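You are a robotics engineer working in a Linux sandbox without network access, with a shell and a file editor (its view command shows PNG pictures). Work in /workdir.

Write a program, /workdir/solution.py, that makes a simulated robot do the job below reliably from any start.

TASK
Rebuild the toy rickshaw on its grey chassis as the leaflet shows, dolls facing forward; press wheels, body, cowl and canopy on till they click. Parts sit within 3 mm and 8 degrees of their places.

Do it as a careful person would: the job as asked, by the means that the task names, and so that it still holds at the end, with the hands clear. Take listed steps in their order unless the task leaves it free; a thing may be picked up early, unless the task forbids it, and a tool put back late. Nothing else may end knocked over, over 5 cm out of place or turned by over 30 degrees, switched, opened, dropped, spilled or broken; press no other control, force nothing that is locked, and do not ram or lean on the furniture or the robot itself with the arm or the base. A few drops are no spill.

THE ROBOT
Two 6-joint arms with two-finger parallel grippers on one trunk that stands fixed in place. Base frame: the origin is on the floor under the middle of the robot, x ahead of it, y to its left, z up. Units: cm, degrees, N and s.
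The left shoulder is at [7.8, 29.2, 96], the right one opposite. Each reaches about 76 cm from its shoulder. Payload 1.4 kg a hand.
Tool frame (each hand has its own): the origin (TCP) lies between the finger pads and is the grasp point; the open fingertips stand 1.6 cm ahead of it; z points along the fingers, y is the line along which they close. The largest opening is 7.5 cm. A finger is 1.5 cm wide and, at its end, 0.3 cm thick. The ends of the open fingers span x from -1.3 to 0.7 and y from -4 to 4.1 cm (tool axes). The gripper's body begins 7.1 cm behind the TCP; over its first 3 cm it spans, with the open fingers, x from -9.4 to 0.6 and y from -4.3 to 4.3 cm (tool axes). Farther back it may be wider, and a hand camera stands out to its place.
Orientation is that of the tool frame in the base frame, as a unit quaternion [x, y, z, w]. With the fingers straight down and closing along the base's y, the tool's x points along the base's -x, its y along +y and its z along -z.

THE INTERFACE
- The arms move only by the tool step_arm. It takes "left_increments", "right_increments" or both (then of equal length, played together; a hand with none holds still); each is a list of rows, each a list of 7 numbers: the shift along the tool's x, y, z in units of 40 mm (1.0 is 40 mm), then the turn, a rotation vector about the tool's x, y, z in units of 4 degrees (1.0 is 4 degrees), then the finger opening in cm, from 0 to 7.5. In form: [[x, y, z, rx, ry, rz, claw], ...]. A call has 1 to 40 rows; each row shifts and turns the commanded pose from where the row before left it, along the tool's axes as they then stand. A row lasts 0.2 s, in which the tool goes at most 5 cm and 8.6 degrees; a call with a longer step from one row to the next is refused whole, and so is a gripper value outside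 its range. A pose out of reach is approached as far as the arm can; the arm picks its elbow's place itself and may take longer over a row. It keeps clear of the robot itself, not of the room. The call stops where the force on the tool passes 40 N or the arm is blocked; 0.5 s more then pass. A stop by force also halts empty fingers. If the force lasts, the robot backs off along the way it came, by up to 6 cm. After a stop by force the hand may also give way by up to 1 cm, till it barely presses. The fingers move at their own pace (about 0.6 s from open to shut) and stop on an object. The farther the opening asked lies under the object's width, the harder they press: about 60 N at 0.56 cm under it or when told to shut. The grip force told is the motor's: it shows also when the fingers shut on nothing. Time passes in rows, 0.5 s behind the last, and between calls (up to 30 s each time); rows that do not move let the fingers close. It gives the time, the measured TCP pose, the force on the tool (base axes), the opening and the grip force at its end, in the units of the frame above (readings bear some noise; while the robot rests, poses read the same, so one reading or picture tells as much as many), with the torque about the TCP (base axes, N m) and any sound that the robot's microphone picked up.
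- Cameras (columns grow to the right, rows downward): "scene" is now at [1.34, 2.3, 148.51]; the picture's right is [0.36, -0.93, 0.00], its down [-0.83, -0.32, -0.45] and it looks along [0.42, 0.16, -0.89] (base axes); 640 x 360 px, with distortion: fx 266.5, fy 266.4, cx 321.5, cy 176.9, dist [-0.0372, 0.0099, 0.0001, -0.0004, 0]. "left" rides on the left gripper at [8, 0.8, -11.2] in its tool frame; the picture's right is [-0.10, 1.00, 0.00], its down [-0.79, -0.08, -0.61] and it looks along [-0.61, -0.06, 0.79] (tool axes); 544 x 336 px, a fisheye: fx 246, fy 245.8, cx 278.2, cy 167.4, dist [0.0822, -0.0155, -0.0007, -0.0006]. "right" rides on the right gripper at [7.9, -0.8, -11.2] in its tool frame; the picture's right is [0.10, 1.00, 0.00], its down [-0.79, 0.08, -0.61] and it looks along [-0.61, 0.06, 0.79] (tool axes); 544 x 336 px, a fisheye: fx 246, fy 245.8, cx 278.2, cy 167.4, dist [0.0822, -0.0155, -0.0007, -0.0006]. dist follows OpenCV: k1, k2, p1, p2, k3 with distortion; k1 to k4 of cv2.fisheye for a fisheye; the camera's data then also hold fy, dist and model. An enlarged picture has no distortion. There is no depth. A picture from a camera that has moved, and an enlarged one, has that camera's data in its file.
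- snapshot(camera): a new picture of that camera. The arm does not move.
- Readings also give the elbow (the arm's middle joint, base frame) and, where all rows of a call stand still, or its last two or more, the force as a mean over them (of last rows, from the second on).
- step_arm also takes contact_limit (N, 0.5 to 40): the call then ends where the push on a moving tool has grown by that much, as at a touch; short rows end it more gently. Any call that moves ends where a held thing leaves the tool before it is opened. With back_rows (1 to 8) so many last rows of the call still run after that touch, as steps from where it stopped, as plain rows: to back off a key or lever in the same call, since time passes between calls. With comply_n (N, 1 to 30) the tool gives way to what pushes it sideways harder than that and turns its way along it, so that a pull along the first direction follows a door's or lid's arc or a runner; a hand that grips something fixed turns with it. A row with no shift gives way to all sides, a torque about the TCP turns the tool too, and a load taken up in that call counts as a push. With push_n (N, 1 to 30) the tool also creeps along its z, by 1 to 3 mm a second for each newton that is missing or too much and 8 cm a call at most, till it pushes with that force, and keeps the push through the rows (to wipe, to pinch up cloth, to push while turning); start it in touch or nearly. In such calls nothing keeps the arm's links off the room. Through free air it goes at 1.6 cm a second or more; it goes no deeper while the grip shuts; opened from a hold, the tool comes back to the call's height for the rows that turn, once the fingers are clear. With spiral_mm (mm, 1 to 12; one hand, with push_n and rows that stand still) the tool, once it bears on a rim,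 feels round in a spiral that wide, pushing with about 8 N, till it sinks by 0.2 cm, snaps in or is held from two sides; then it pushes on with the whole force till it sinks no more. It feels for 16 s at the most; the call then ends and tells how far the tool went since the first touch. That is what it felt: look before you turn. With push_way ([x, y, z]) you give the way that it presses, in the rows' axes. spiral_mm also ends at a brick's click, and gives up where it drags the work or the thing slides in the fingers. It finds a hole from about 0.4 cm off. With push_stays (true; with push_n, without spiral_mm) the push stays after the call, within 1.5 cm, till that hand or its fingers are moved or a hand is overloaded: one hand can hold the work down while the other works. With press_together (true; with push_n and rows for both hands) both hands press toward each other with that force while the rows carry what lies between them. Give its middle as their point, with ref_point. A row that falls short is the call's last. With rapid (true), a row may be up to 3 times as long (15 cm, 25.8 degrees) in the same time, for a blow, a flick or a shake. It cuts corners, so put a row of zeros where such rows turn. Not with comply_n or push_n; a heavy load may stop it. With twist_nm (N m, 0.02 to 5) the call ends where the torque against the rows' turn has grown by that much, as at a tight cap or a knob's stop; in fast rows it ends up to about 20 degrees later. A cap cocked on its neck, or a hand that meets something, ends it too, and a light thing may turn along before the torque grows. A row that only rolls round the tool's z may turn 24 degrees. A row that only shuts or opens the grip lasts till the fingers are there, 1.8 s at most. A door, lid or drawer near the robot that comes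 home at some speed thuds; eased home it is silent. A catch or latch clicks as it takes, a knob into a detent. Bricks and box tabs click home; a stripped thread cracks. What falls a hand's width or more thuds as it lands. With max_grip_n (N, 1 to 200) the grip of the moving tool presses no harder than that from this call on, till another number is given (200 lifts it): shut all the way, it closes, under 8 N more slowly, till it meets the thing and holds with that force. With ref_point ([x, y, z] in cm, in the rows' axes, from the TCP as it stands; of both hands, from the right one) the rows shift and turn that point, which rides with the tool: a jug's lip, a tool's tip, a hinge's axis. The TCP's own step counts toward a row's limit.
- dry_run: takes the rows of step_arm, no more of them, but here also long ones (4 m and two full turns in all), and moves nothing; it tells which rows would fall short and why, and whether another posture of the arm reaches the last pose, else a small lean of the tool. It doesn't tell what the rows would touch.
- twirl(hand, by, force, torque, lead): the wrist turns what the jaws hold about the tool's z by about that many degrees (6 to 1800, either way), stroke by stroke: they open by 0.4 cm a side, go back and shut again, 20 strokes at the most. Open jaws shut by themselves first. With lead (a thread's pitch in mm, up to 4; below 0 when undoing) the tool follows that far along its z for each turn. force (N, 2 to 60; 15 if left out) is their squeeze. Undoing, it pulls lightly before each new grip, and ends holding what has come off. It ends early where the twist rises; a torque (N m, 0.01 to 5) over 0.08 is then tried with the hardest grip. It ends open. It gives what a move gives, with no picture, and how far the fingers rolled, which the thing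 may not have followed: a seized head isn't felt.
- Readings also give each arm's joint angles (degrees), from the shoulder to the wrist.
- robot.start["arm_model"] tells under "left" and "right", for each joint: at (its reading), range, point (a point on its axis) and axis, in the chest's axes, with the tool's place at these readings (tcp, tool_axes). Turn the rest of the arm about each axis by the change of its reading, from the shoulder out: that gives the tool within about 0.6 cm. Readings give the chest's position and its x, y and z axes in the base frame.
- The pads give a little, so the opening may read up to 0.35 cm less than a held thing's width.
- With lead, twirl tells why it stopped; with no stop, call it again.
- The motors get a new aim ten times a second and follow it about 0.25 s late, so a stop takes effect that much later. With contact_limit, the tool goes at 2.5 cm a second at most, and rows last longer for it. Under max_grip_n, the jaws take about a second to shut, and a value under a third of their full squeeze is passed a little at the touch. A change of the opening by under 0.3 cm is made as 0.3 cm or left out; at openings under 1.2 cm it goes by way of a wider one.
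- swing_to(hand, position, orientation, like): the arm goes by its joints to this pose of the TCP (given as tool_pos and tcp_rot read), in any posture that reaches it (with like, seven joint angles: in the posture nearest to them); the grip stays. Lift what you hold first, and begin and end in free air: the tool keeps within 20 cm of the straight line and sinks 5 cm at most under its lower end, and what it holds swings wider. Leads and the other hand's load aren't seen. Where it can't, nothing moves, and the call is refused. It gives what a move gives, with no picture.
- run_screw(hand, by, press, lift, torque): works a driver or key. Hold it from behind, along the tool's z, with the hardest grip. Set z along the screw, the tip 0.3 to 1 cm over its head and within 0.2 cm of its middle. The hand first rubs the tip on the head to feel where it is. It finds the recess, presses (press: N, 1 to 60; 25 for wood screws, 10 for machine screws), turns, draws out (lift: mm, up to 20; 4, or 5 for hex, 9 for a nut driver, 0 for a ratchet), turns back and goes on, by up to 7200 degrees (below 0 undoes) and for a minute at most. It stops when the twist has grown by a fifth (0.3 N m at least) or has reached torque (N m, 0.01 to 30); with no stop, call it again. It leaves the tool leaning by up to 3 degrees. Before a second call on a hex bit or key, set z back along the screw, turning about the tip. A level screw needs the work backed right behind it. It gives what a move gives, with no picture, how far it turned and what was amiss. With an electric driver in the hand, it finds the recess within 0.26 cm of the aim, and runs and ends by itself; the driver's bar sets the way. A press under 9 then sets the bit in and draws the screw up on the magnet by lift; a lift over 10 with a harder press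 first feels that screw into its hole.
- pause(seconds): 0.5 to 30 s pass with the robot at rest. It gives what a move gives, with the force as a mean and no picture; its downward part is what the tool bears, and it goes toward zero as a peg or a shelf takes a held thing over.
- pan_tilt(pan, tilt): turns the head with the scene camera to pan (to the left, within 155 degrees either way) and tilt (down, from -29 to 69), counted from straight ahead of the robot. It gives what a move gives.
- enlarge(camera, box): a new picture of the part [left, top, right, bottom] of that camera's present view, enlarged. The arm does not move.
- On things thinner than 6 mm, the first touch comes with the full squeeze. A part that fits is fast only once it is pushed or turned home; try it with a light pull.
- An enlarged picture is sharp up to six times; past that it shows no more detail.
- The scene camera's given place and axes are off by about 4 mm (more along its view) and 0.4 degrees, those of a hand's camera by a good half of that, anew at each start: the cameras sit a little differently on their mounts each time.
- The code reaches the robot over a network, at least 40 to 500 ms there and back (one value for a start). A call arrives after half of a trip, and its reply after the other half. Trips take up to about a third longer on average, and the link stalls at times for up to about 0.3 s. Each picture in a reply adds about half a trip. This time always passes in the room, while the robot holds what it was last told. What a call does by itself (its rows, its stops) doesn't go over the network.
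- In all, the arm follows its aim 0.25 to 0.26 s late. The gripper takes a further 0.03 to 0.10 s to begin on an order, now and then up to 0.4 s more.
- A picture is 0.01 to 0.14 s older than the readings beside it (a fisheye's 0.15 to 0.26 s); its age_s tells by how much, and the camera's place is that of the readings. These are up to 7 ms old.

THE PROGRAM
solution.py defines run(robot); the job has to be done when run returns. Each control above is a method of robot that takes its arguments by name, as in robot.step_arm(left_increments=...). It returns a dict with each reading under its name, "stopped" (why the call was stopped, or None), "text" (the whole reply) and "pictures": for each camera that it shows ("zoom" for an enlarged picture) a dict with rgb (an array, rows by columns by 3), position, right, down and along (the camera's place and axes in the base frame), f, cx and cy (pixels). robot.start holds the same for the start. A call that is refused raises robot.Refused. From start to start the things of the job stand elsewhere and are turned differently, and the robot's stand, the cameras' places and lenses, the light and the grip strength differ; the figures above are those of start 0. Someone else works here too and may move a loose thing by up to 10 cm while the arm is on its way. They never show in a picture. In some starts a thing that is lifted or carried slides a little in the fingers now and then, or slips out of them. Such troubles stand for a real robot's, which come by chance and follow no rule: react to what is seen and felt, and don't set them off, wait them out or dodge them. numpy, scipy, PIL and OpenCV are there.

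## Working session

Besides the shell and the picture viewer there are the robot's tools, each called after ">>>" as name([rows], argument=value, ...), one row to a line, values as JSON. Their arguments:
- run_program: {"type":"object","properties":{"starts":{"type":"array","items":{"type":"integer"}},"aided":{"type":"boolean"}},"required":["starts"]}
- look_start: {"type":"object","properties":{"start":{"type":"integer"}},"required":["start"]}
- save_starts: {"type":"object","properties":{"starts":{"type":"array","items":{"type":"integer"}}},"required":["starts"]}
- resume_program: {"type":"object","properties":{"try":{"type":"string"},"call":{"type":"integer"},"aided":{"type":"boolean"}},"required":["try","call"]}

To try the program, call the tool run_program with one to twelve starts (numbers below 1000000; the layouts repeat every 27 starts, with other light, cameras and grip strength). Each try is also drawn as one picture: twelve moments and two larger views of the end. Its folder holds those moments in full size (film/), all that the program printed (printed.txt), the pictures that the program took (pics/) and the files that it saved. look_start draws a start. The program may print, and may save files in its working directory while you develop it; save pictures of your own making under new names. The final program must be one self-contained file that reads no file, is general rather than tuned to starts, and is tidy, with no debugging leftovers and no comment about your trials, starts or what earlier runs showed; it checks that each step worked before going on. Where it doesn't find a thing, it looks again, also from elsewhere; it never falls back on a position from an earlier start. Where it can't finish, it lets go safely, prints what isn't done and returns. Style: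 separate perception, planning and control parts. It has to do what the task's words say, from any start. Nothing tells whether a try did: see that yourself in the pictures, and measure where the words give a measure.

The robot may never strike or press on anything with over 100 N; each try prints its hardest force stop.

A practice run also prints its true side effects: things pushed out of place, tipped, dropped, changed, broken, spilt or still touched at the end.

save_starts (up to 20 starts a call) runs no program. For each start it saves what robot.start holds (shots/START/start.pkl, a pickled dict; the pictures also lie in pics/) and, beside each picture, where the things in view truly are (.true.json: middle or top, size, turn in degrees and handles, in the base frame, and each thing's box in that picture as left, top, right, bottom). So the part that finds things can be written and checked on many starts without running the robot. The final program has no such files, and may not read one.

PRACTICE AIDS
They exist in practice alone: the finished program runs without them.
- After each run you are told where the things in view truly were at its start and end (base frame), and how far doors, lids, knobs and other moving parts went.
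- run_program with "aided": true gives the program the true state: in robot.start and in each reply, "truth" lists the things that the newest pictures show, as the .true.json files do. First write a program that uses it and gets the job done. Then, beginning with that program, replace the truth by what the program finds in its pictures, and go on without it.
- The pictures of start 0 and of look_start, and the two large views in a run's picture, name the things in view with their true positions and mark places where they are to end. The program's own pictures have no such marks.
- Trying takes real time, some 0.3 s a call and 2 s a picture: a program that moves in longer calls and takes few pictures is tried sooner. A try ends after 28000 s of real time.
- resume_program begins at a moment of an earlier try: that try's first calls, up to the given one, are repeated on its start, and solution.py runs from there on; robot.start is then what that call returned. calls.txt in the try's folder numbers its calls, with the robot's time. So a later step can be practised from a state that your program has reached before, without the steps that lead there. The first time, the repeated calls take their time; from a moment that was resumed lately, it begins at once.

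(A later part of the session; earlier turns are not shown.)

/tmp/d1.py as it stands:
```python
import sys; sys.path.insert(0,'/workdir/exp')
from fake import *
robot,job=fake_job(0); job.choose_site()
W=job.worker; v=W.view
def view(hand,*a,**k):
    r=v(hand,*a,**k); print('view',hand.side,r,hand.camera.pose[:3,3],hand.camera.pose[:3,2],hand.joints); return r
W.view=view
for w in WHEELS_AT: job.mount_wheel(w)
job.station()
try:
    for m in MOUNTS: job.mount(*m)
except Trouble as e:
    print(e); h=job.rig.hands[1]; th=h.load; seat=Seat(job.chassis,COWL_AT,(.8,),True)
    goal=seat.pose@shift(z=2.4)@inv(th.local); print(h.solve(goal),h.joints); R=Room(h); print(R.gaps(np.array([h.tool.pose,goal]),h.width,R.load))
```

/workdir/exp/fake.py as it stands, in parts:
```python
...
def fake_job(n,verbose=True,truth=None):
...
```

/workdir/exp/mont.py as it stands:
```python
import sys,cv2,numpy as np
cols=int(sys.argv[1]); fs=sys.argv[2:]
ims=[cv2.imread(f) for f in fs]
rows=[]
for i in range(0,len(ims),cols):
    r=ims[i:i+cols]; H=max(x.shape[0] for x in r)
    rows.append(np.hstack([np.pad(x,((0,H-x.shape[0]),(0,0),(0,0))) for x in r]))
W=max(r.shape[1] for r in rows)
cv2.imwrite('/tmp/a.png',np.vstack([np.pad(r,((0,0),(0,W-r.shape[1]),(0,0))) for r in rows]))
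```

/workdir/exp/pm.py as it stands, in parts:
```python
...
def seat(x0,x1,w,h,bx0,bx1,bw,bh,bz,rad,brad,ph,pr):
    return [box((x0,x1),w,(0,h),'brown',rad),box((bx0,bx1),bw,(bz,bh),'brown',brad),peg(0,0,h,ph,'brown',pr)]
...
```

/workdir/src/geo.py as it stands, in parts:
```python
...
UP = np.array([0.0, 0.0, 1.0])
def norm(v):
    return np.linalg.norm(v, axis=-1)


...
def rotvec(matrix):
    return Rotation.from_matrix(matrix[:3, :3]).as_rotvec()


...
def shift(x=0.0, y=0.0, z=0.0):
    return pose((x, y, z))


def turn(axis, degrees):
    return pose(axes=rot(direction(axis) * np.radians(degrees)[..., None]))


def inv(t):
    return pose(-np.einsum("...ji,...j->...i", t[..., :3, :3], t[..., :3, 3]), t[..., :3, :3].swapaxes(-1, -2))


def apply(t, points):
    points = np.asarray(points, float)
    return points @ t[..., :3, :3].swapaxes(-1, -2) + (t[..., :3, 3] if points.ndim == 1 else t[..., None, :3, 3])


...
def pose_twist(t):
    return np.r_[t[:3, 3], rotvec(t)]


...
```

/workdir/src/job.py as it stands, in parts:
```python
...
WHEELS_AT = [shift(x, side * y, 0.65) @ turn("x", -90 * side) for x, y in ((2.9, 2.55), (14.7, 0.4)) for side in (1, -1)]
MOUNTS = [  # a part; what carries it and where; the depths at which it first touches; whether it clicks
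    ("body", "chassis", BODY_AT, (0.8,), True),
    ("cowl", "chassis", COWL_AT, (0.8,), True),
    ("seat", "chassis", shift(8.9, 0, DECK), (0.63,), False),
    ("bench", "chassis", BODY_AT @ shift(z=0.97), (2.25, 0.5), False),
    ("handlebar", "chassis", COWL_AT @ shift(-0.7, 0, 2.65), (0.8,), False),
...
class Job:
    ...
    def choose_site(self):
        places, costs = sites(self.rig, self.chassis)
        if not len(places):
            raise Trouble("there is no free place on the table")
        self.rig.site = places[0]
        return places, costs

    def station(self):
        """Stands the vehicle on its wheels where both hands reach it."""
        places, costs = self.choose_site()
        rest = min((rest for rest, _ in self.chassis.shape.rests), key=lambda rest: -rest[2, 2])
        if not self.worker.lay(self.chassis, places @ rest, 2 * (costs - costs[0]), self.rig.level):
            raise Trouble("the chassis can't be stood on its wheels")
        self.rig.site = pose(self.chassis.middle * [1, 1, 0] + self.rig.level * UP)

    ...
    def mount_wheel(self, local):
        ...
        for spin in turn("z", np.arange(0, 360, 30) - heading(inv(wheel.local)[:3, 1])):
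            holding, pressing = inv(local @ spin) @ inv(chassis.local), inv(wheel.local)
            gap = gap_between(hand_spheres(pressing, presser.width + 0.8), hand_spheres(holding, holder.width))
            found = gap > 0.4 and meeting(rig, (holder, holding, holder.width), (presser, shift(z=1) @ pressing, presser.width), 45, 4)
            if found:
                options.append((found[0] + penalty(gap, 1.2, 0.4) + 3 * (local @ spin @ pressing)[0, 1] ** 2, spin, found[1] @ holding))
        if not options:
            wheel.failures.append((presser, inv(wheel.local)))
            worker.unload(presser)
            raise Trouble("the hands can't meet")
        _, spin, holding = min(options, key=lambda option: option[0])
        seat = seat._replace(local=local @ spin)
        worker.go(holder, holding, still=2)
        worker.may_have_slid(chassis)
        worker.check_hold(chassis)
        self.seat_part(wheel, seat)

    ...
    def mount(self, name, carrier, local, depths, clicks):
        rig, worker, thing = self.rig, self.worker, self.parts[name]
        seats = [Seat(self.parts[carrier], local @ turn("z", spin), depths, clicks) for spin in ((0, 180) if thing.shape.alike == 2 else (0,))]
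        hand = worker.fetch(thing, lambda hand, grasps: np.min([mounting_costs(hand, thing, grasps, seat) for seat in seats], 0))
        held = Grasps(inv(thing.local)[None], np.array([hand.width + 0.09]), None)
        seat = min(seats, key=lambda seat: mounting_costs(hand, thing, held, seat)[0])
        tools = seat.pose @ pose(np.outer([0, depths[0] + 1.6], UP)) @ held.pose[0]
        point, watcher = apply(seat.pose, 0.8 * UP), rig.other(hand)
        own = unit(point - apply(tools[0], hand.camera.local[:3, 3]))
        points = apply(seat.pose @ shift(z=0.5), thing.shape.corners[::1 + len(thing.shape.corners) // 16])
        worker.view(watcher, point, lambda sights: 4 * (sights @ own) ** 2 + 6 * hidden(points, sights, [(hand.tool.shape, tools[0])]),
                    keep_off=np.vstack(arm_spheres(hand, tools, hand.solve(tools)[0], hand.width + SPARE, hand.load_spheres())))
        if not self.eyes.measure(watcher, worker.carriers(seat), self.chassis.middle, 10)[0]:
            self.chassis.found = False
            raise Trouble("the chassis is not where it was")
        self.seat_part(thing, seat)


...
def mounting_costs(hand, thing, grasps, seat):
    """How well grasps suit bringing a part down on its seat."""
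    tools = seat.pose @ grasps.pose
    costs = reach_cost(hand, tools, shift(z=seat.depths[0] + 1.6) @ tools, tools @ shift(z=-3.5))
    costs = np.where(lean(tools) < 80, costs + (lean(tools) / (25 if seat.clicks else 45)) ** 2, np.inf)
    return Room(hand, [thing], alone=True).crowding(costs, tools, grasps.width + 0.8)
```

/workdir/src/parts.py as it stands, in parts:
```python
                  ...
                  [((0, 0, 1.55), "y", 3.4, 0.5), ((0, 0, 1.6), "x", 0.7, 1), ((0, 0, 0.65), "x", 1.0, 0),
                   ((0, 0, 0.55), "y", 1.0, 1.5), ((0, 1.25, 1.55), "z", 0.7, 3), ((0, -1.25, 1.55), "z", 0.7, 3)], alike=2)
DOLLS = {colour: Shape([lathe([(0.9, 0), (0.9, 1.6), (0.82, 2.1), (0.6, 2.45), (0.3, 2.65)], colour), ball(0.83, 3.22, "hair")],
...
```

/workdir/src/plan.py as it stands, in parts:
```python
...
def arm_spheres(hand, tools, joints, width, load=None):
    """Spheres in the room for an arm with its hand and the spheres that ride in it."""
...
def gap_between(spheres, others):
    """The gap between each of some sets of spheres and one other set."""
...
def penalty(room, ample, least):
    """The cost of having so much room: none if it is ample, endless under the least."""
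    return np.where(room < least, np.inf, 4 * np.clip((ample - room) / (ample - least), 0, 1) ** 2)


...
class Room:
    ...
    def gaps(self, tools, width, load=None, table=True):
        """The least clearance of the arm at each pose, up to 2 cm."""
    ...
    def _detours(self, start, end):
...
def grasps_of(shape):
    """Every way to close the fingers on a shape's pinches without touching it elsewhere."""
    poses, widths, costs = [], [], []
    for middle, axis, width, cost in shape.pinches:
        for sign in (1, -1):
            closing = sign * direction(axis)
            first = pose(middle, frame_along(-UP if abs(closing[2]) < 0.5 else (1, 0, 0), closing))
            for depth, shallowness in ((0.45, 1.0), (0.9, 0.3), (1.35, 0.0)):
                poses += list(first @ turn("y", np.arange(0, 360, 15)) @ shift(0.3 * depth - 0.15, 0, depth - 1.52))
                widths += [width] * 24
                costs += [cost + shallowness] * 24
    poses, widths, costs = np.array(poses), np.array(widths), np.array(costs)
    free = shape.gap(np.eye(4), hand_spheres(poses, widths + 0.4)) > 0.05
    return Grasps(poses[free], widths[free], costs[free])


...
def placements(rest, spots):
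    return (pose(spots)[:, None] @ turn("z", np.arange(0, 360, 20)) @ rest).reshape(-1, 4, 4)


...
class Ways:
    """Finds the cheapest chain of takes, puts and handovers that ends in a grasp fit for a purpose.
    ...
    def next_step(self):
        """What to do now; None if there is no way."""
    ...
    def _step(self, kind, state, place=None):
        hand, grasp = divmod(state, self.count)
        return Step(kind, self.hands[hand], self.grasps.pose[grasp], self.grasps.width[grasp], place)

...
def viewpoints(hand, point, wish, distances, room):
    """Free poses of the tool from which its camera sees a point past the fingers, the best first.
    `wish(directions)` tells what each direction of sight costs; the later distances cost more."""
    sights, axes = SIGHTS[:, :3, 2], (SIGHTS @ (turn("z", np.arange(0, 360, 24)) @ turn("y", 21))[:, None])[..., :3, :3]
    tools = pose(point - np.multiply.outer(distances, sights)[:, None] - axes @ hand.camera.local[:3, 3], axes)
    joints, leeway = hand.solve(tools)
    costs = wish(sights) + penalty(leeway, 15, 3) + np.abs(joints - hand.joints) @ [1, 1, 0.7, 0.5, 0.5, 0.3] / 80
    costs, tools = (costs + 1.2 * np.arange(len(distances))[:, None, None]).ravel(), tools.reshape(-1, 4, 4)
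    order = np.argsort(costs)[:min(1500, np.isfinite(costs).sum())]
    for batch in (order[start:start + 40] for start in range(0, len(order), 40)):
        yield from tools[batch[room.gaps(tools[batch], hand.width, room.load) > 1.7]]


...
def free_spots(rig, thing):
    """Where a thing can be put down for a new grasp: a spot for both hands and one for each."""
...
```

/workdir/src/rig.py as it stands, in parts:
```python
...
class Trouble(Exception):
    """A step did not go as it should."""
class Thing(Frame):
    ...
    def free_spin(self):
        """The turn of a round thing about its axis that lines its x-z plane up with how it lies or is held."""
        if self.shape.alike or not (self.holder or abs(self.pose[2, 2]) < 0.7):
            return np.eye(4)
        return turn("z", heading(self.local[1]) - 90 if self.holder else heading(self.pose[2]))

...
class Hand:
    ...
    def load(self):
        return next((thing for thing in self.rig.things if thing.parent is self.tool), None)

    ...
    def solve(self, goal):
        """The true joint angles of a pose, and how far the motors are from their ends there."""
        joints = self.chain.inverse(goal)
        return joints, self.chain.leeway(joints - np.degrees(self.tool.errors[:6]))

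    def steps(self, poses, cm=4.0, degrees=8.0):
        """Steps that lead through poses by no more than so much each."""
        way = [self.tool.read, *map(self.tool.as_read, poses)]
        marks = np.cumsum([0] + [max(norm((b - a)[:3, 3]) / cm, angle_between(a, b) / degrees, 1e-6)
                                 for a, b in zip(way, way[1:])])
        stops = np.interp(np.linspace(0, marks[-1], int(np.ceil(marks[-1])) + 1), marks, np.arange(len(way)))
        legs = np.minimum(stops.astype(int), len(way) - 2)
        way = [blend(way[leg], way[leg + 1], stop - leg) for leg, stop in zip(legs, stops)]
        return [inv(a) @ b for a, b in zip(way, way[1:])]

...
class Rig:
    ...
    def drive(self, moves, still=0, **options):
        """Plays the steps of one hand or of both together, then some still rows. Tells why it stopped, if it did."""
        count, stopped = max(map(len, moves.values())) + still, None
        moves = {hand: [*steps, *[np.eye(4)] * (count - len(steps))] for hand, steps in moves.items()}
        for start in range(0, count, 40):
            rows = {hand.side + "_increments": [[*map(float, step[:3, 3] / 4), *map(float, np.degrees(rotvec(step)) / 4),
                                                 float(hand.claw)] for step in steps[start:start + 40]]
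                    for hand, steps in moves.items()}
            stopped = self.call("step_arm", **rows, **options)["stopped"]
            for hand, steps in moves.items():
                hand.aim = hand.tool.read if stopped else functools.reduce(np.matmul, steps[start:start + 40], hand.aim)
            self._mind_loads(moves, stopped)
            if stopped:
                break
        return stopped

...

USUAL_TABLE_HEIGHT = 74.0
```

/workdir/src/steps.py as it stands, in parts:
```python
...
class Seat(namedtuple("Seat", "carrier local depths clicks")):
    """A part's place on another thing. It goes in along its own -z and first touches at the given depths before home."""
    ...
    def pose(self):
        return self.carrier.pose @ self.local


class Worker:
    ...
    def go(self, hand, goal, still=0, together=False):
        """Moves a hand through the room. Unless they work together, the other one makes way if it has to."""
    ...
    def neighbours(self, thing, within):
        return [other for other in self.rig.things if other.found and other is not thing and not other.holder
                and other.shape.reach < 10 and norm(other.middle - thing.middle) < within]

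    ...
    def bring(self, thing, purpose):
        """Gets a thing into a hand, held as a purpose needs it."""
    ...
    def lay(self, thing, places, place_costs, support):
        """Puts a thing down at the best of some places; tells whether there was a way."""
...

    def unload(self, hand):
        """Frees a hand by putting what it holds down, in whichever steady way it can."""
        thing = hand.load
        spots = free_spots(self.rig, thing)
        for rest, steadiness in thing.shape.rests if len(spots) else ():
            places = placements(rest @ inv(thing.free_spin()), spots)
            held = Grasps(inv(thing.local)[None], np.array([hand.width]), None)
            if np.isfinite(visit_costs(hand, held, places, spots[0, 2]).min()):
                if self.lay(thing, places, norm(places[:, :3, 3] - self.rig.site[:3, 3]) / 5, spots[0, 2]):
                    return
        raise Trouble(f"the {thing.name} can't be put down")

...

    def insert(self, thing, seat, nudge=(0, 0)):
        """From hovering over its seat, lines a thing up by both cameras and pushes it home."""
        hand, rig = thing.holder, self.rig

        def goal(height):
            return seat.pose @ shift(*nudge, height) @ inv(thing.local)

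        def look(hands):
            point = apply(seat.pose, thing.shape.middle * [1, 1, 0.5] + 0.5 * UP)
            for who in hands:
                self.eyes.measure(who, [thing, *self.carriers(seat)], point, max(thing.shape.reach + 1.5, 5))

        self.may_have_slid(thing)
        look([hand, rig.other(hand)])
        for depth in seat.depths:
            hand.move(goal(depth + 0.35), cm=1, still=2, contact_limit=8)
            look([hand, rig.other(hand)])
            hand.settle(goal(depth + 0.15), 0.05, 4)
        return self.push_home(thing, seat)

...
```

```bash
cd /workdir; cat >> /tmp/d1.py <<'E'
    start,end=h.joints,h.solve(goal)[0]
    for vias,_ in zip(R._detours(start,end),range(10)):
        corners=[start,*vias,end]
        poses=h.chain.pose(np.vstack([np.linspace(a,b,8)[1:] for a,b in zip(corners,corners[1:])]))
        print(R.gaps(poses,h.width,R.load))
    sp=arm_spheres(h,poses,h.solve(poses)[0],h.width,R.load); print(gap_between(sp,R.mate)); print(poses[:,:3,3])
E
OMP_NUM_THREADS=1 python /tmp/d1.py | tail -42
```

```text
   take wheel left w 3.4 at [0.   0.01 0.62] z [ 0.  0. -1.] x [ 0. -1.  0.] 
   take wheel left w 3.4 at [0.   0.01 0.62] z [ 0.  0. -1.] x [ 0. -1.  0.] 
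   put chassis right w 5.0 at [ 7.18 -0.    0.67] z [-0. -0. -1.] x [ 1. -0. -0.] [30.59 11.81 75.05]
   take body left w 5.6 at [-0.27  0.    2.61] z [-0.26  0.   -0.97] x [-0.97  0.    0.26] 
view right True [ 6.81 -4.78 82.32] [ 0.71  0.7  -0.06] [ 95.61  35.33 119.5   10.23 153.67  19.86]
   take cowl right w 5.0 at [0.02 0.   1.2 ] z [-0.26  0.   -0.97] x [ 0.97  0.   -0.26] 
view left True [39.82 21.58 87.69] [-0.44 -0.89 -0.13] [ 22.39  37.75  90.34  71.38  46.04 -86.58]
the right hand has no free way
(array([ 54.39,  27.87, 110.97,  27.04,  84.78, -19.96]), np.float64(60.96179463219744)) [ 34.25  67.16  42.76  61.24  77.79 -53.8 ]
[2.   1.65]
[ 0.26 -2.13 -3.01 -2.14 -2.52 -0.14  1.64]
[ 2.    2.    1.84  1.64  1.47  1.33  1.19 -1.41 -2.6  -3.24 -2.5  -2.03 -0.25  1.64]
[-0.19 -2.49 -2.97 -2.98 -1.81 -0.68  1.21  1.33  1.44  1.49  1.58  1.7   1.76  1.64]
[ 2.    2.    1.84  1.64  1.47  1.33  1.19 -1.61 -3.03 -3.32 -2.96 -2.17 -0.94  1.21  1.33  1.44  1.49  1.58  1.7   1.76  1.64]
[ 1.88  1.34  0.75  0.1  -0.36 -0.56 -0.44 -2.98 -3.07 -2.54 -2.28 -1.62  0.08  1.64]
[-0.76 -2.69 -3.28 -2.44 -3.54 -1.61  0.57  0.39  0.5   0.9   1.05  1.34  1.62  1.64]
[ 1.88  1.34  0.75  0.1  -0.36 -0.56 -0.44 -1.79 -2.07 -2.86 -2.85 -2.12 -1.1   0.57  0.39  0.5   0.9   1.05  1.34  1.62  1.64]
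[ 1.32  0.06 -0.52  0.12  1.34  2.    2.    1.57 -0.68 -2.38 -3.38 -1.87  0.09  1.64]
[-1.44 -2.43 -2.27 -1.96 -0.14  1.48  2.    1.68  0.57 -0.14 -0.24  0.45  1.13  1.64]
[ 1.32  0.06 -0.52  0.12  1.34  2.    2.    2.    2.    2.    2.    2.    2.    2.    1.68  0.57 -0.14 -0.24  0.45  1.13  1.64]
[ 1.32  0.06 -0.52  0.12  1.34  2.52  3.99  3.32  2.72  2.32  2.21  2.95  3.09  3.42  1.68  0.57 -0.14 -0.24  0.45  1.13  1.83]
[[49.06 -0.62 81.14]
 [48.61 -0.92 83.21]
 [48.1  -1.28 85.25]
 [47.5  -1.68 87.25]
 [46.84 -2.13 89.22]
 [46.11 -2.63 91.15]
 [45.31 -3.18 93.04]
 [42.96 -2.05 93.61]
 [40.49 -1.14 94.06]
 [37.93 -0.46 94.4 ]
 [35.32 -0.01 94.61]
 [32.68  0.21 94.7 ]
 [30.04  0.21 94.65]
 [27.43 -0.03 94.47]
 [27.67  0.31 92.4 ]
 [27.83  0.53 90.34]
 [27.9   0.64 88.3 ]
 [27.9   0.63 86.28]
 [27.82  0.51 84.29]
 [27.66  0.29 82.36]
 [27.42 -0.04 80.47]]
```

```bash
cd /workdir; python - <<'E'
import re
p='src/job.py'; s=open(p).read()
s=s.replace('''        tools = seat.pose @ pose(np.outer([0, depths[0] + 1.6], UP)) @ held.pose[0]
        point, watcher''','''        worker.go(hand, seat.pose @ shift(z=depths[0] + 2.5) @ held.pose[0], still=1)
        tools = seat.pose @ pose(np.outer([0, depths[0] + 1.6], UP)) @ held.pose[0]
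        point, watcher''')
open(p,'w').write(s)
p='src/plan.py'; s=open(p).read()
s=s.replace('''    costs, tools = (costs + 1.2''','''    costs += penalty(tools[..., 0, 3] - hand.chain.base[0], 20, 10)
    costs, tools = (costs + 1.2''')
open(p,'w').write(s)
E
(OMP_NUM_THREADS=1 python exp/fake.py q 0 1 2 3 4 5 6 7 8 > /tmp/f1.txt 2>&1 &  OMP_NUM_THREADS=1 python exp/fake.py q 9 10 11 12 13 14 15 16 > /tmp/f2.txt 2>&1; wait); cat /tmp/f1.txt /tmp/f2.txt | sed 's/tL:wheel tL:wheel tL:wheel tL:wheel/4W/'
```

```text
0 [28.5  4. ] -105 cpu 10 sim 226 calls 139 pics 87 tR:chassis 4W pR:chassis tL:body tR:cowl tR:seat tL:bench TROUBLE no grasp of the handlebar will do
Traceback (most recent call last):
  File "/workdir/exp/fake.py", line 82, in <module>
    for m in MOUNTS: job.mount(*m)
                     ~~~~~~~~~^^^^
  File "/workdir/src/job.py", line 113, in mount
    hand = worker.fetch(thing, lambda hand, grasps: np.min([mounting_costs(hand, thing, grasps, seat) for seat in seats], 0))
  File "/workdir/src/steps.py", line 219, in fetch
    hand = self.bring(thing, purpose)
  File "/workdir/src/steps.py", line 187, in bring
    {"take": self.take, "put": self.put, "pass": self.hand_over}[step.kind](thing, step)
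    ~~~~~~~~~~~~~~~~~~~~~~~~~~~~~~~~~~~~~~~~~~~~~~~~~~~~~~~~~~~~~~~~~~~~~~~^^^^^^^^^^^^^
  File "/workdir/exp/fake.py", line 73, in f
    return g(thing,step)
  File "/workdir/src/steps.py", line 140, in put
    self.rig.drive({hand: hand.steps_to_aim(shift(z=-0.15) @ aim)})
                          ~~~~~~~~~~~~~~~~~^^^^^^^^^^^^^^^^^^^^^^
  File "/workdir/src/rig.py", line 114, in steps_to_aim
    way = [blend(self.aim, aim, s) for s in np.linspace(0, 1, count + 1)]
           ~~~~~^^^^^^^^^^^^^^^^^^
  File "/workdir/src/geo.py", line 71, in blend
    return pose(a[:3, 3] + s * (b[:3, 3] - a[:3, 3]), a[:3, :3] @ rot(s * rotvec(inv(a) @ b)))
                                                                          ~~~~~~^^^^^^^^^^^^
  File "/workdir/src/geo.py", line 34, in rotvec
    return Rotation.from_matrix(matrix[:3, :3]).as_rotvec()
           ~~~~~~~~~~~~~~~~~~~~^^^^^^^^^^^^^^^^
  File "scipy/spatial/transform/_rotation.pyx", line 1143, in scipy.spatial.transform._rotation.Rotation.from_matrix
ValueError: Non-positive determinant (left-handed or null coordinate frame) in rotation matrix 0: [[0. 0. 0.]
 [0. 0. 0.]
 [0. 0. 0.]].
Traceback (most recent call last):
  File "/workdir/exp/fake.py", line 82, in <module>
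    for m in MOUNTS: job.mount(*m)
                     ~~~~~~~~~^^^^
  File "/workdir/src/job.py", line 126, in mount
    self.seat_part(thing, seat)
    ~~~~~~~~~~~~~~^^^^^^^^^^^^^
  File "/workdir/src/job.py", line 99, in seat_part
    worker.release(thing, seat.carrier, hand.aim)
    ~~~~~~~~~~~~~~^^^^^^^^^^^^^^^^^^^^^^^^^^^^^^^
  File "/workdir/src/steps.py", line 153, in release
    self.rig.drive({hand: hand.steps_to_aim(aim)})
                          ~~~~~~~~~~~~~~~~~^^^^^
  File "/workdir/src/rig.py", line 114, in steps_to_aim
    way = [blend(self.aim, aim, s) for s in np.linspace(0, 1, count + 1)]
           ~~~~~^^^^^^^^^^^^^^^^^^
  File "/workdir/src/geo.py", line 71, in blend
    return pose(a[:3, 3] + s * (b[:3, 3] - a[:3, 3]), a[:3, :3] @ rot(s * rotvec(inv(a) @ b)))
                                                                          ~~~~~~^^^^^^^^^^^^
  File "/workdir/src/geo.py", line 34, in rotvec
    return Rotation.from_matrix(matrix[:3, :3]).as_rotvec()
           ~~~~~~~~~~~~~~~~~~~~^^^^^^^^^^^^^^^^
  File "scipy/spatial/transform/_rotation.pyx", line 1143, in scipy.spatial.transform._rotation.Rotation.from_matrix
ValueError: Non-positive determinant (left-handed or null coordinate frame) in rotation matrix 0: [[ 0. -0. -0.]
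 [-0.  0.  0.]
 [-0.  0.  0.]].
```

```bash
cd /workdir; python - <<'E'
p='src/rig.py'; s=open(p).read()
s=s.replace("return [inv(a) @ b for a, b in zip(way, way[1:])]","return [pose_twist(inv(a) @ b) for a, b in zip(way, way[1:])]")
s=s.replace('''        moves = {hand: [*steps, *[np.eye(4)] * (count - len(steps))] for hand, steps in moves.items()}
''','''        moves = {hand: np.vstack([*steps, np.zeros((count - len(steps), 6))]) for hand, steps in moves.items()}
''')
s=s.replace('''            rows = {hand.side + "_increments": [[*map(float, step[:3, 3] / 4), *map(float, np.degrees(rotvec(step)) / 4),
                                                 float(hand.claw)] for step in steps[start:start + 40]]
                    for hand, steps in moves.items()}
''','''            rows = {hand.side + "_increments": [[*row, float(hand.claw)] for row in (steps[start:start + 40] / ROW_UNITS).tolist()]
                    for hand, steps in moves.items()}
''')
s=s.replace("functools.reduce(np.matmul, steps[start:start + 40], hand.aim)","functools.reduce(np.matmul, map(twist_pose, steps[start:start + 40]), hand.aim)")
s=s.replace("USUAL_TABLE_HEIGHT = 74.0","USUAL_TABLE_HEIGHT = 74.0\nROW_UNITS = np.repeat([4, np.radians(4)], 3)")
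open(p,'w').write(s)
E
cat > /tmp/d1.py <<'E'
import sys; sys.path.insert(0,'/workdir/exp')
from fake import *
robot,job=fake_job(0); job.choose_site(); rig=job.rig
for w in WHEELS_AT: job.mount_wheel(w)
job.station()
for m in MOUNTS[:4]: job.mount(*m)
th=job.parts['handlebar']; print(th.pose,th.support,[(r[2],s) for r,s in th.shape.rests])
name,carrier,local,depths,clicks=MOUNTS[4]
seats=[Seat(job.parts[carrier],local@turn('z',s),depths,clicks) for s in (0,180)]
w=Ways(rig,th,lambda hand,grasps: np.min([mounting_costs(hand,th,grasps,seat) for seat in seats],0),rig.hands)
def show(c):
    for i in np.flatnonzero(np.isfinite(c)):
        st=w._step('',i); print('  ',st.hand.side,st.width,apply(st.grasp,(0,0,1.52)),st.grasp[:3,2],st.grasp[:3,0],round(c[i],1))
print('start'); show(w.start); print('end'); e=w.end_costs.copy(); e[np.tile(w.grasps.pose[:,2,2]<-.75,2)]=np.inf; show(e)
E
OMP_NUM_THREADS=1 python /tmp/d1.py | tail -90
```

```text
   take chassis right w 5.0 at [7.19 0.   0.67] z [ 0.  0. -1.] x [1. 0. 0.] 
   take wheel left w 3.4 at [0.   0.01 0.62] z [ 0.  0. -1.] x [ 0. -1.  0.] 
   take wheel left w 3.4 at [0.   0.01 0.62] z [ 0.  0. -1.] x [ 0. -1.  0.] 
   take wheel left w 3.4 at [0.   0.01 0.62] z [ 0.  0. -1.] x [ 0. -1.  0.] 
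   take wheel left w 3.4 at [0.   0.01 0.62] z [ 0.  0. -1.] x [ 0. -1.  0.] 
   put chassis right w 5.0 at [ 7.18 -0.    0.67] z [-0. -0. -1.] x [ 1. -0. -0.] [30.59 11.81 75.05]
   take body left w 5.6 at [-0.27  0.    2.61] z [-0.26  0.   -0.97] x [-0.97  0.    0.26] 
   take cowl right w 5.0 at [0.02 0.   1.2 ] z [-0.26  0.   -0.97] x [ 0.97  0.   -0.26] 
   take seat right w 2.98 at [-0.1   0.    1.47] z [-0.26  0.   -0.97] x [ 0.97  0.   -0.26] 
   take bench left w 0.7 at [-1.4  -0.25  2.37] z [ 0.  0. -1.] x [ 0. -1.  0.] 
[[ 0.    1.    0.   52.2 ]
 [-0.    0.   -1.   -5.15]
 [-1.    0.    0.   74.9 ]
 [ 0.    0.    0.    1.  ]] 74.39630650217872 [(array([ 0. ,  0. , -1. ,  1.9]), np.float64(14.534100057502291)), (array([1. , 0.1, 0. , 0.5]), np.float64(9.189914187669508)), (array([-1. ,  0.1,  0. ,  0.5]), np.float64(9.189914187395912)), (array([0.  , 0.8 , 0.6 , 0.59]), np.float64(7.972867224971055)), (array([ 0.  , -0.8 ,  0.6 ,  0.59]), np.float64(7.972867224867173)), (array([0. , 0. , 1. , 0.8]), np.float64(4.54568364288521))]
start
end
   left 3.4 [0.4  0.   1.34] [ 0.87  0.   -0.5 ] [-0.5   0.   -0.87] 1.8
   left 3.4 [0.33 0.   1.24] [ 0.71  0.   -0.71] [-0.71  0.   -0.71] 1.0
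   left 3.4 [0.72 0.   1.  ] [ 0.87  0.   -0.5 ] [-0.5   0.   -0.87] 2.1
   left 3.4 [0.55 0.   0.83] [ 0.71  0.   -0.71] [-0.71  0.   -0.71] 1.5
   left 3.4 [1.04 0.   0.65] [ 0.87  0.   -0.5 ] [-0.5   0.   -0.87] 4.2
   left 3.4 [0.77 0.   0.42] [ 0.71  0.   -0.71] [-0.71  0.   -0.71] 4.7
   left 3.4 [-0.4   0.    1.34] [-0.87  0.   -0.5 ] [ 0.5   0.   -0.87] 1.8
   left 3.4 [-0.33  0.    1.24] [-0.71  0.   -0.71] [ 0.71  0.   -0.71] 1.0
   left 3.4 [-0.72  0.    1.  ] [-0.87  0.   -0.5 ] [ 0.5   0.   -0.87] 2.1
   left 3.4 [-0.55  0.    0.83] [-0.71  0.   -0.71] [ 0.71  0.   -0.71] 1.5
   left 3.4 [-1.04  0.    0.65] [-0.87  0.   -0.5 ] [ 0.5   0.   -0.87] 4.2
   left 3.4 [-0.77  0.    0.42] [-0.71  0.   -0.71] [ 0.71  0.   -0.71] 4.7
   left 0.7 [ 0.   -0.4   1.39] [ 0.   -0.87 -0.5 ] [ 0.    0.5  -0.87] 1.8
   left 0.7 [ 0.   -0.72  1.05] [ 0.   -0.87 -0.5 ] [ 0.    0.5  -0.87] 1.9
   left 0.7 [0.   0.4  1.39] [ 0.    0.87 -0.5 ] [ 0.   -0.5  -0.87] 1.8
   left 0.7 [0.   0.72 1.05] [ 0.    0.87 -0.5 ] [ 0.   -0.5  -0.87] 1.9
   right 3.4 [0.4  0.   1.34] [ 0.87  0.   -0.5 ] [-0.5   0.   -0.87] 2.0
   right 3.4 [0.33 0.   1.24] [ 0.71  0.   -0.71] [-0.71  0.   -0.71] 1.0
   right 3.4 [0.72 0.   1.  ] [ 0.87  0.   -0.5 ] [-0.5   0.   -0.87] 2.3
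   right 3.4 [0.55 0.   0.83] [ 0.71  0.   -0.71] [-0.71  0.   -0.71] 1.5
   right 3.4 [1.04 0.   0.65] [ 0.87  0.   -0.5 ] [-0.5   0.   -0.87] 4.3
   right 3.4 [0.77 0.   0.42] [ 0.71  0.   -0.71] [-0.71  0.   -0.71] 4.7
   right 3.4 [-0.4   0.    1.34] [-0.87  0.   -0.5 ] [ 0.5   0.   -0.87] 2.0
   right 3.4 [-0.33  0.    1.24] [-0.71  0.   -0.71] [ 0.71  0.   -0.71] 1.0
   right 3.4 [-0.72  0.    1.  ] [-0.87  0.   -0.5 ] [ 0.5   0.   -0.87] 2.3
   right 3.4 [-0.55  0.    0.83] [-0.71  0.   -0.71] [ 0.71  0.   -0.71] 1.5
   right 3.4 [-1.04  0.    0.65] [-0.87  0.   -0.5 ] [ 0.5   0.   -0.87] 4.3
   right 3.4 [-0.77  0.    0.42] [-0.71  0.   -0.71] [ 0.71  0.   -0.71] 4.7
   right 0.7 [0.   0.38 1.36] [ 0.    0.87 -0.5 ] [0.   0.5  0.87] 3.4
   right 0.7 [ 0.   -0.4   1.39] [ 0.   -0.87 -0.5 ] [ 0.    0.5  -0.87] 2.0
   right 0.7 [0.   0.72 1.05] [ 0.    0.71 -0.71] [0.   0.71 0.71] 1.2
   right 0.7 [ 0.   -0.72  1.05] [ 0.   -0.87 -0.5 ] [ 0.    0.5  -0.87] 2.2
   right 0.7 [ 0.   -0.38  1.36] [ 0.   -0.87 -0.5 ] [ 0.   -0.5   0.87] 3.4
   right 0.7 [0.   0.4  1.39] [ 0.    0.87 -0.5 ] [ 0.   -0.5  -0.87] 2.0
   right 0.7 [ 0.   -0.72  1.05] [ 0.   -0.71 -0.71] [ 0.   -0.71  0.71] 1.2
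   right 0.7 [0.   0.72 1.05] [ 0.    0.87 -0.5 ] [ 0.   -0.5  -0.87] 2.2
   right 1.0 [0.   0.31 0.32] [ 0.    0.71 -0.71] [0.   0.71 0.71] 4.9
   right 1.0 [ 0.   -0.31  0.32] [ 0.   -0.71 -0.71] [ 0.   -0.71  0.71] 4.9
```

```bash
cd /workdir; python - <<'E'
import cv2,numpy as np
ims=[cv2.imread(f'runs/007_start0/v_{t}.png') for t in ('hb1','hb2','wh1','dd1','pd1','pd3')]
ims=[(255*(cv2.resize(i,(520,520),interpolation=cv2.INTER_CUBIC)[::-1,::-1]/255.)**.65).astype(np.uint8) for i in ims]
cv2.imwrite('/tmp/a.png',np.vstack([np.hstack(ims[:3]),np.hstack(ims[3:])]))
E
python - <<'E'
import json
for s in range(17):
    T={}
    for c in ('left','right','scene'):
        for t in json.load(open(f'/workdir/shots/{s}/pics/000_{c}.true.json'))['things']: T[t['name']]=t
    print(s,*[f"{n[:8]} {T[n]['centre']} y{T[n]['yaw']:.0f} t{T[n]['tilt']} |" for n in ('handlebar','driver doll','rickshaw canopy','rickshaw chassis','white parts tray') if n in T])
E
```

```text
0 handleba [52.2, -5.7, 74.9] y-90 t90 | driver d [34.3, -22.9, 76.4] y77 t0 | rickshaw [49.1, -17.0, 77.6] y-91 t0 | rickshaw [34.5, 14.9, 75.0] y-17 t0 | white pa [44.2, -11.2, 74.8] y-91 t0 |
1 handleba [66.3, -20.1, 74.5] y-92 t90 | driver d [51.7, -25.6, 76.4] y43 t0 | rickshaw [57.2, -32.2, 77.6] y-93 t0 | rickshaw [43.3, 0.7, 75.0] y-69 t0 | white pa [52.4, -26.3, 74.8] y-93 t0 |
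2 handleba [60.6, -10.3, 75.3] y164 t0 | driver d [54.8, -3.6, 76.4] y-3 t0 | rickshaw [49.2, -12.7, 77.6] y102 t0 | rickshaw [54.4, 16.6, 75.0] y-177 t0 | white pa [46.7, -8.4, 74.8] y-91 t0 |
3 handleba [66.4, -26.4, 75.7] y50 t0 | driver d [72.4, -21.3, 76.0] y-57 t0 | rickshaw [48.0, -31.0, 77.5] y-106 t3 | rickshaw [49.1, 14.6, 75.0] y33 t0 | white pa [57.0, -19.3, 74.8] y-93 t0 |
4 handleba [40.1, -23.0, 75.7] y132 t0 | driver d [57.6, -12.6, 76.0] y25 t0 | rickshaw [48.5, -15.0, 77.6] y81 t0 | rickshaw [50.2, 14.2, 75.0] y122 t0 | white pa [42.9, -11.5, 74.8] y-90 t0 |
5 handleba [50.6, -24.3, 74.9] y-2 t90 | driver d [45.7, -19.8, 76.4] y-172 t0 | rickshaw [56.1, -13.4, 77.6] y-81 t0 | rickshaw [49.9, 11.8, 75.0] y16 t0 |
6 handleba [55.5, -26.0, 74.5] y-90 t90 | driver d [41.1, -17.8, 76.4] y-134 t0 | rickshaw [47.4, -19.4, 77.6] y90 t0 | rickshaw [34.5, 15.0, 75.0] y35 t0 | white pa [43.0, -18.5, 74.8] y-89 t0 |
7 handleba [43.7, -35.7, 75.7] y-55 t0 | driver d [39.1, -23.0, 76.4] y-106 t0 | rickshaw [52.9, -23.8, 77.6] y58 t0 | rickshaw [39.2, 6.1, 75.0] y8 t0 | white pa [48.9, -21.7, 74.8] y-93 t0 |
8 handleba [40.9, -13.4, 75.7] y-177 t0 | driver d [45.2, -17.7, 76.4] y96 t0 | rickshaw [54.1, -18.7, 77.6] y-92 t0 | rickshaw [50.6, 19.6, 75.0] y38 t0 | white pa [49.3, -12.8, 74.8] y-92 t0 |
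9 handleba [40.0, -33.0, 75.7] y109 t0 | driver d [42.2, -17.6, 76.4] y46 t0 | rickshaw [53.6, -35.3, 77.5] y-107 t3 | rickshaw [50.5, 13.5, 75.0] y5 t0 | white pa [48.2, -19.7, 74.8] y-91 t0 |
10 handleba [37.7, -25.2, 75.7] y-130 t0 | driver d [46.7, -19.8, 76.4] y-64 t0 | rickshaw [56.5, -38.2, 77.5] y-75 t3 | rickshaw [55.3, 7.3, 75.0] y-76 t0 | white pa [47.7, -22.8, 74.8] y-85 t0 |
11 handleba [57.1, -30.1, 75.3] y20 t0 | driver d [33.5, -24.5, 76.4] y-76 t0 | rickshaw [46.5, -26.1, 77.6] y-93 t0 | rickshaw [48.7, 5.6, 75.0] y-26 t0 | white pa [41.8, -20.1, 74.8] y-93 t0 |
12 handleba [56.7, -12.0, 75.7] y94 t0 | driver d [46.2, -15.3, 76.4] y38 t0 | rickshaw [51.5, -31.8, 77.5] y-125 t3 | rickshaw [52.8, 9.1, 75.0] y92 t0 | white pa [47.9, -16.5, 74.8] y-90 t0 |
13 handleba [44.9, -16.3, 75.7] y158 t0 | driver d [59.8, -21.1, 76.0] y38 t0 | rickshaw [53.2, -30.0, 77.5] y4 t3 | rickshaw [42.0, 6.2, 75.0] y-96 t0 | white pa [47.2, -21.3, 74.8] y-89 t0 |
14 handleba [57.0, -28.6, 74.9] y101 t90 | driver d [46.0, -31.8, 76.4] y-9 t0 | rickshaw [51.7, -34.9, 77.6] y-99 t0 | rickshaw [40.7, 1.8, 75.0] y-96 t0 | white pa [47.7, -28.5, 74.8] y-99 t0 |
15 handleba [44.9, -20.7, 75.7] y-61 t0 | driver d [60.6, -10.5, 76.4] y57 t0 | rickshaw [57.1, -20.4, 77.6] y88 t0 | rickshaw [49.6, 18.3, 75.0] y-14 t0 | white pa [52.5, -14.3, 74.8] y-92 t0 |
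16 driver d [36.4, -18.6, 76.4] y73 t0 | rickshaw [48.3, -24.6, 77.6] y-88 t0 | rickshaw [47.8, 7.0, 75.0] y69 t0 | white pa [43.1, -19.0, 74.8] y-88 t0 |
```

View /tmp/a.png

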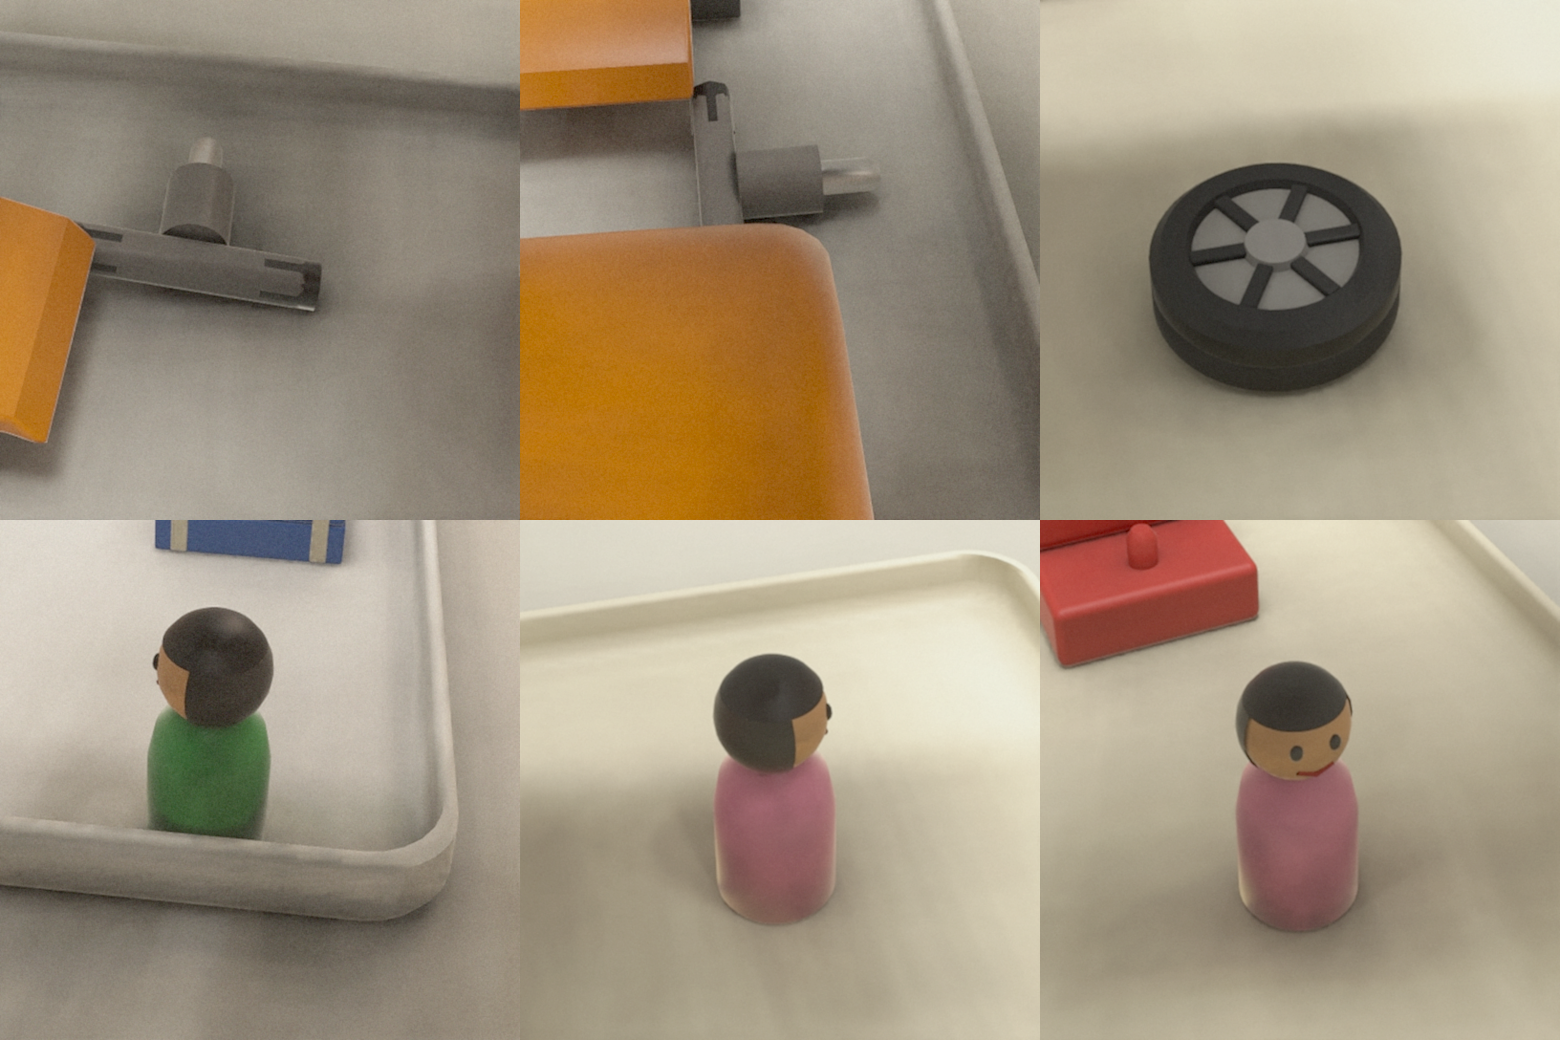

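```bash
cd /workdir; python - <<'E'
p='src/plan.py'; s=open(p).read()
s=s.replace("for depth, shallowness in ((0.45, 1.0), (0.9, 0.3), (1.35, 0.0)):","for depth, shallowness in ((0.1, 6.0), (0.28, 2.5), (0.45, 1.0), (0.9, 0.3), (1.35, 0.0)):")
open(p,'w').write(s)
p='src/steps.py'; s=open(p).read()
a=s.index("    def unload(self, hand):"); b=s.index("    def insert(")
s=s[:a]+'''    def set_aside(self, thing):
        """Puts a thing down on a free spot, in whichever steady way it can, and best as it now stands."""
        spots, rests = free_spots(self.rig, thing), [rest @ inv(thing.free_spin()) for rest, _ in thing.shape.rests]
        for rest in sorted(rests, key=lambda rest: -rest[2, :3] @ thing.pose[2, :3]) if len(spots) else ():
            places = placements(rest, spots)
            if self.lay(thing, places, norm(places[:, :3, 3] - self.rig.site[:3, 3]) / 10, spots[0, 2]):
                return
        raise Trouble(f"the {thing.name} can't be put aside")

    def hindrance(self, thing, purpose):
        """A thing in a hand, or a loose one nearby, without which there would be a way."""
        for hand in self.rig.hands:
            if hand.load not in (None, thing):
                return hand.load
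        for other in sorted(self.neighbours(thing, 16), key=lambda other: norm(other.middle - thing.middle)):
            if other.parent is self.rig.table and other.members == [other]:
                other.found = False
                step = Ways(self.rig, thing, purpose, self.rig.hands).next_step()
                other.found = True
                if step:
                    return other
        return None

    def fetch(self, thing, purpose):
        """Like `bring`, but what hinders is first put aside if there is no other way."""
        for _ in range(3):
            hand = self.bring(thing, purpose)
            hindrance = None if hand else self.hindrance(thing, purpose)
            if hindrance is None:
                break
            self.set_aside(hindrance)
        if hand is None:
            thing.found = bool(thing.holder)
            raise Trouble(f"no grasp of the {thing.name} will do")
        return hand

'''+s[b:]
open(p,'w').write(s)
p='src/job.py'; s=open(p).read()
s=s.replace("worker.unload(presser)","worker.set_aside(wheel)")
open(p,'w').write(s)
p='src/parts.py'; s=open(p).read()
s=s.replace('((0, 1.25, 1.55), "z", 0.7, 3), ((0, -1.25, 1.55), "z", 0.7, 3)]','((0, 1.3, 1.55), "z", 0.7, 1.5), ((0, -1.3, 1.55), "z", 0.7, 1.5)]')
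open(p,'w').write(s)
E
cat > exp/fk.sh <<'E'
cd /workdir
(OMP_NUM_THREADS=1 python exp/fake.py q 0 1 2 3 4 5 6 7 8 > /tmp/f1.txt 2>&1 &  OMP_NUM_THREADS=1 python exp/fake.py q 9 10 11 12 13 14 15 16 > /tmp/f2.txt 2>&1; wait); cat /tmp/f1.txt /tmp/f2.txt | sed 's/tL:wheel tL:wheel tL:wheel tL:wheel/4W/; s/chassis/ch/g; s/handlebar/hb/g; s/passenger/pas/g; s/suitcase/su/g; s/canopy/can/g; s/driver/drv/g'
E
time bash exp/fk.sh
```

```text
0 [28.5  4. ] 75 cpu 15 sim 279 calls 163 pics 96 tR:ch 4W pR:ch tL:body tR:cowl tL:seat pL:seat tL:seat tL:bench tR:hb hL:hb TROUBLE the left hand has no free way
1 [39.   2.5] -105 cpu 10 sim 246 calls 156 pics 92 tR:ch tL:wheel tL:wheel pR:ch tR:ch tL:wheel tL:wheel pR:ch tL:body tR:cowl tR:seat tL:bench TROUBLE no grasp of the hb will do
2 [39. 19.] 38 cpu 6 sim 104 calls 64 pics 38 tL:ch pL:ch tR:ch tL:wheel tL:wheel tL:wheel TROUBLE the wheel is not where it was put
3 [45.   8.5] 75 cpu 14 sim 337 calls 220 pics 117 tR:ch 4W pR:ch tL:body pL:body tL:body tR:cowl pR:cowl tR:cowl tR:seat pR:seat tL:seat tL:bench pL:bench tL:bench tR:hb TROUBLE no grasp of the drv will do
4 [27.   2.5] 90 cpu 13 sim 320 calls 203 pics 112 tL:ch pL:ch tR:ch 4W pR:ch tL:body tL:cowl pL:cowl tL:cowl tL:seat pL:seat tL:seat tL:bench tR:hb TROUBLE no grasp of the drv will do
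5 [42.  14.5] 60 cpu 21 sim 495 calls 308 pics 167 tR:ch 4W pR:ch tL:body pL:body tL:body tL:cowl tL:seat tL:bench pL:bench tL:bench tR:hb hL:hb tR:drv pR:drv tL:drv tL:pas pL:pas tL:pas tR:can pR:can tL:can tR:su 
6 [33.   8.5] -120 cpu 10 sim 243 calls 157 pics 92 tR:ch tL:wheel tL:wheel pR:ch tR:ch tL:wheel tL:wheel pR:ch tL:body tR:cowl tR:seat tL:bench TROUBLE no grasp of the hb will do
7 [40.5  5.5] -135 cpu 15 sim 398 calls 251 pics 147 tR:ch tL:wheel tL:wheel pR:ch tR:ch tL:wheel tL:wheel pR:ch tL:body tR:cowl tR:seat tL:bench tR:hb tR:drv tL:pas tR:can pR:can tR:can tR:su 
8 [33.  4.] 90 cpu 19 sim 418 calls 265 pics 152 tL:ch pL:ch tR:ch 4W pR:ch tL:body tL:cowl pL:cowl tL:cowl tR:seat pR:seat tR:seat tL:bench tR:hb tR:drv tL:pas tR:can tR:su 
9 [36.  7.] -120 cpu 22 sim 410 calls 268 pics 152 tL:ch pL:ch tR:ch tL:wheel tL:wheel pR:ch tR:ch tL:wheel tL:wheel pR:ch tL:body tR:cowl tR:seat tL:bench tR:hb tR:drv pR:drv tL:drv tL:pas tR:can tR:su 
10 [36.  4.] -120 cpu 18 sim 388 calls 251 pics 147 tL:ch pL:ch tR:ch tL:wheel tL:wheel pR:ch tR:ch tL:wheel tL:wheel pR:ch tL:body tR:cowl tR:seat tL:bench tR:hb tR:drv tL:pas tR:can tR:su 
11 [33.   5.5] -150 cpu 10 sim 247 calls 158 pics 92 tR:ch tL:wheel tL:wheel pR:ch tR:ch tL:wheel tL:wheel pR:ch tL:body tR:cowl tR:seat tL:bench TROUBLE no grasp of the hb will do
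12 [39.  11.5] 60 cpu 15 sim 405 calls 251 pics 142 tL:ch pL:ch tR:ch 4W pR:ch tL:ch pL:ch tL:body tL:cowl tL:seat tL:bench tR:hb tR:drv tL:pas tR:can pR:can tR:can TROUBLE no grasp of the su will do
13 [37.5  5.5] -135 cpu 17 sim 385 calls 250 pics 147 tR:ch 4W pR:ch tL:body tR:cowl tR:seat tL:bench tR:hb tR:drv pR:drv tL:drv tL:pas tR:can pR:can tR:can tR:su 
14 [37.5  1. ] -120 cpu 12 sim 263 calls 163 pics 96 tR:ch 4W pR:ch tL:body tR:cowl tR:seat tL:bench tR:can pR:can tR:hb hL:hb TROUBLE the left hand has no free way
15 [42. 13.] 60 cpu 21 sim 468 calls 299 pics 162 tL:ch pL:ch tR:ch 4W pR:ch tL:body pL:body tL:body tR:cowl pR:cowl tL:cowl tL:seat tL:bench pL:bench tL:bench tR:hb tR:drv tL:pas pL:pas tL:pas tR:can tR:su 
16 [31.5  7. ] -120 cpu 16 sim 389 calls 245 pics 147 tR:ch tL:wheel tL:wheel pR:ch tR:ch tL:wheel tL:wheel pR:ch tL:body tR:cowl tR:seat tL:bench tR:hb hL:hb tR:drv tL:pas tR:can tR:su 
real	2m11.822s
user	3m35.140s
sys	0m27.941s
```

```bash
cd /workdir; python - <<'E'
import json,collections
N=collections.Counter()
for s in range(17):
    T={}
    for c in ('left','right','scene'):
        for t in json.load(open(f'/workdir/shots/{s}/pics/000_{c}.true.json'))['things']: T[t['name']]=t
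    N.update(T.keys())
    for n in T:
        if 'leaf' in n: print(s,T[n])
print(N)
E
python exp/mont.py 3 shots/{1,3,4,6,11,2}/pics/000_right.png shots/{1,3,4}/pics/000_scene.png
```

```text
6 {'name': 'rickshaw leaflet', 'centre': [67.0, -11.8, 87.3], 'size': [42.0, 19.3, 26.5], 'yaw': -91.0, 'tilt': 0, 'foot_top_z': [74.0, 100.5], 'box': [265, 39, 318, 91]}
16 {'name': 'rickshaw leaflet', 'centre': [67.4, -16.4, 87.3], 'size': [42.0, 19.3, 26.5], 'yaw': -86.0, 'tilt': 0, 'foot_top_z': [74.0, 100.5], 'box': [150, 103, 237, 177]}
Counter({'rickshaw chassis': 17, 'rear bench': 17, 'passenger doll': 17, 'driver seat': 17, 'driver doll': 17, 'toy suitcase': 17, 'rickshaw wheel': 17, 'rear body': 17, 'front cowl': 17, 'rickshaw canopy': 17, 'handlebar': 16, 'white parts tray': 16, 'cream parts tray': 15, 'rickshaw leaflet': 2})
```

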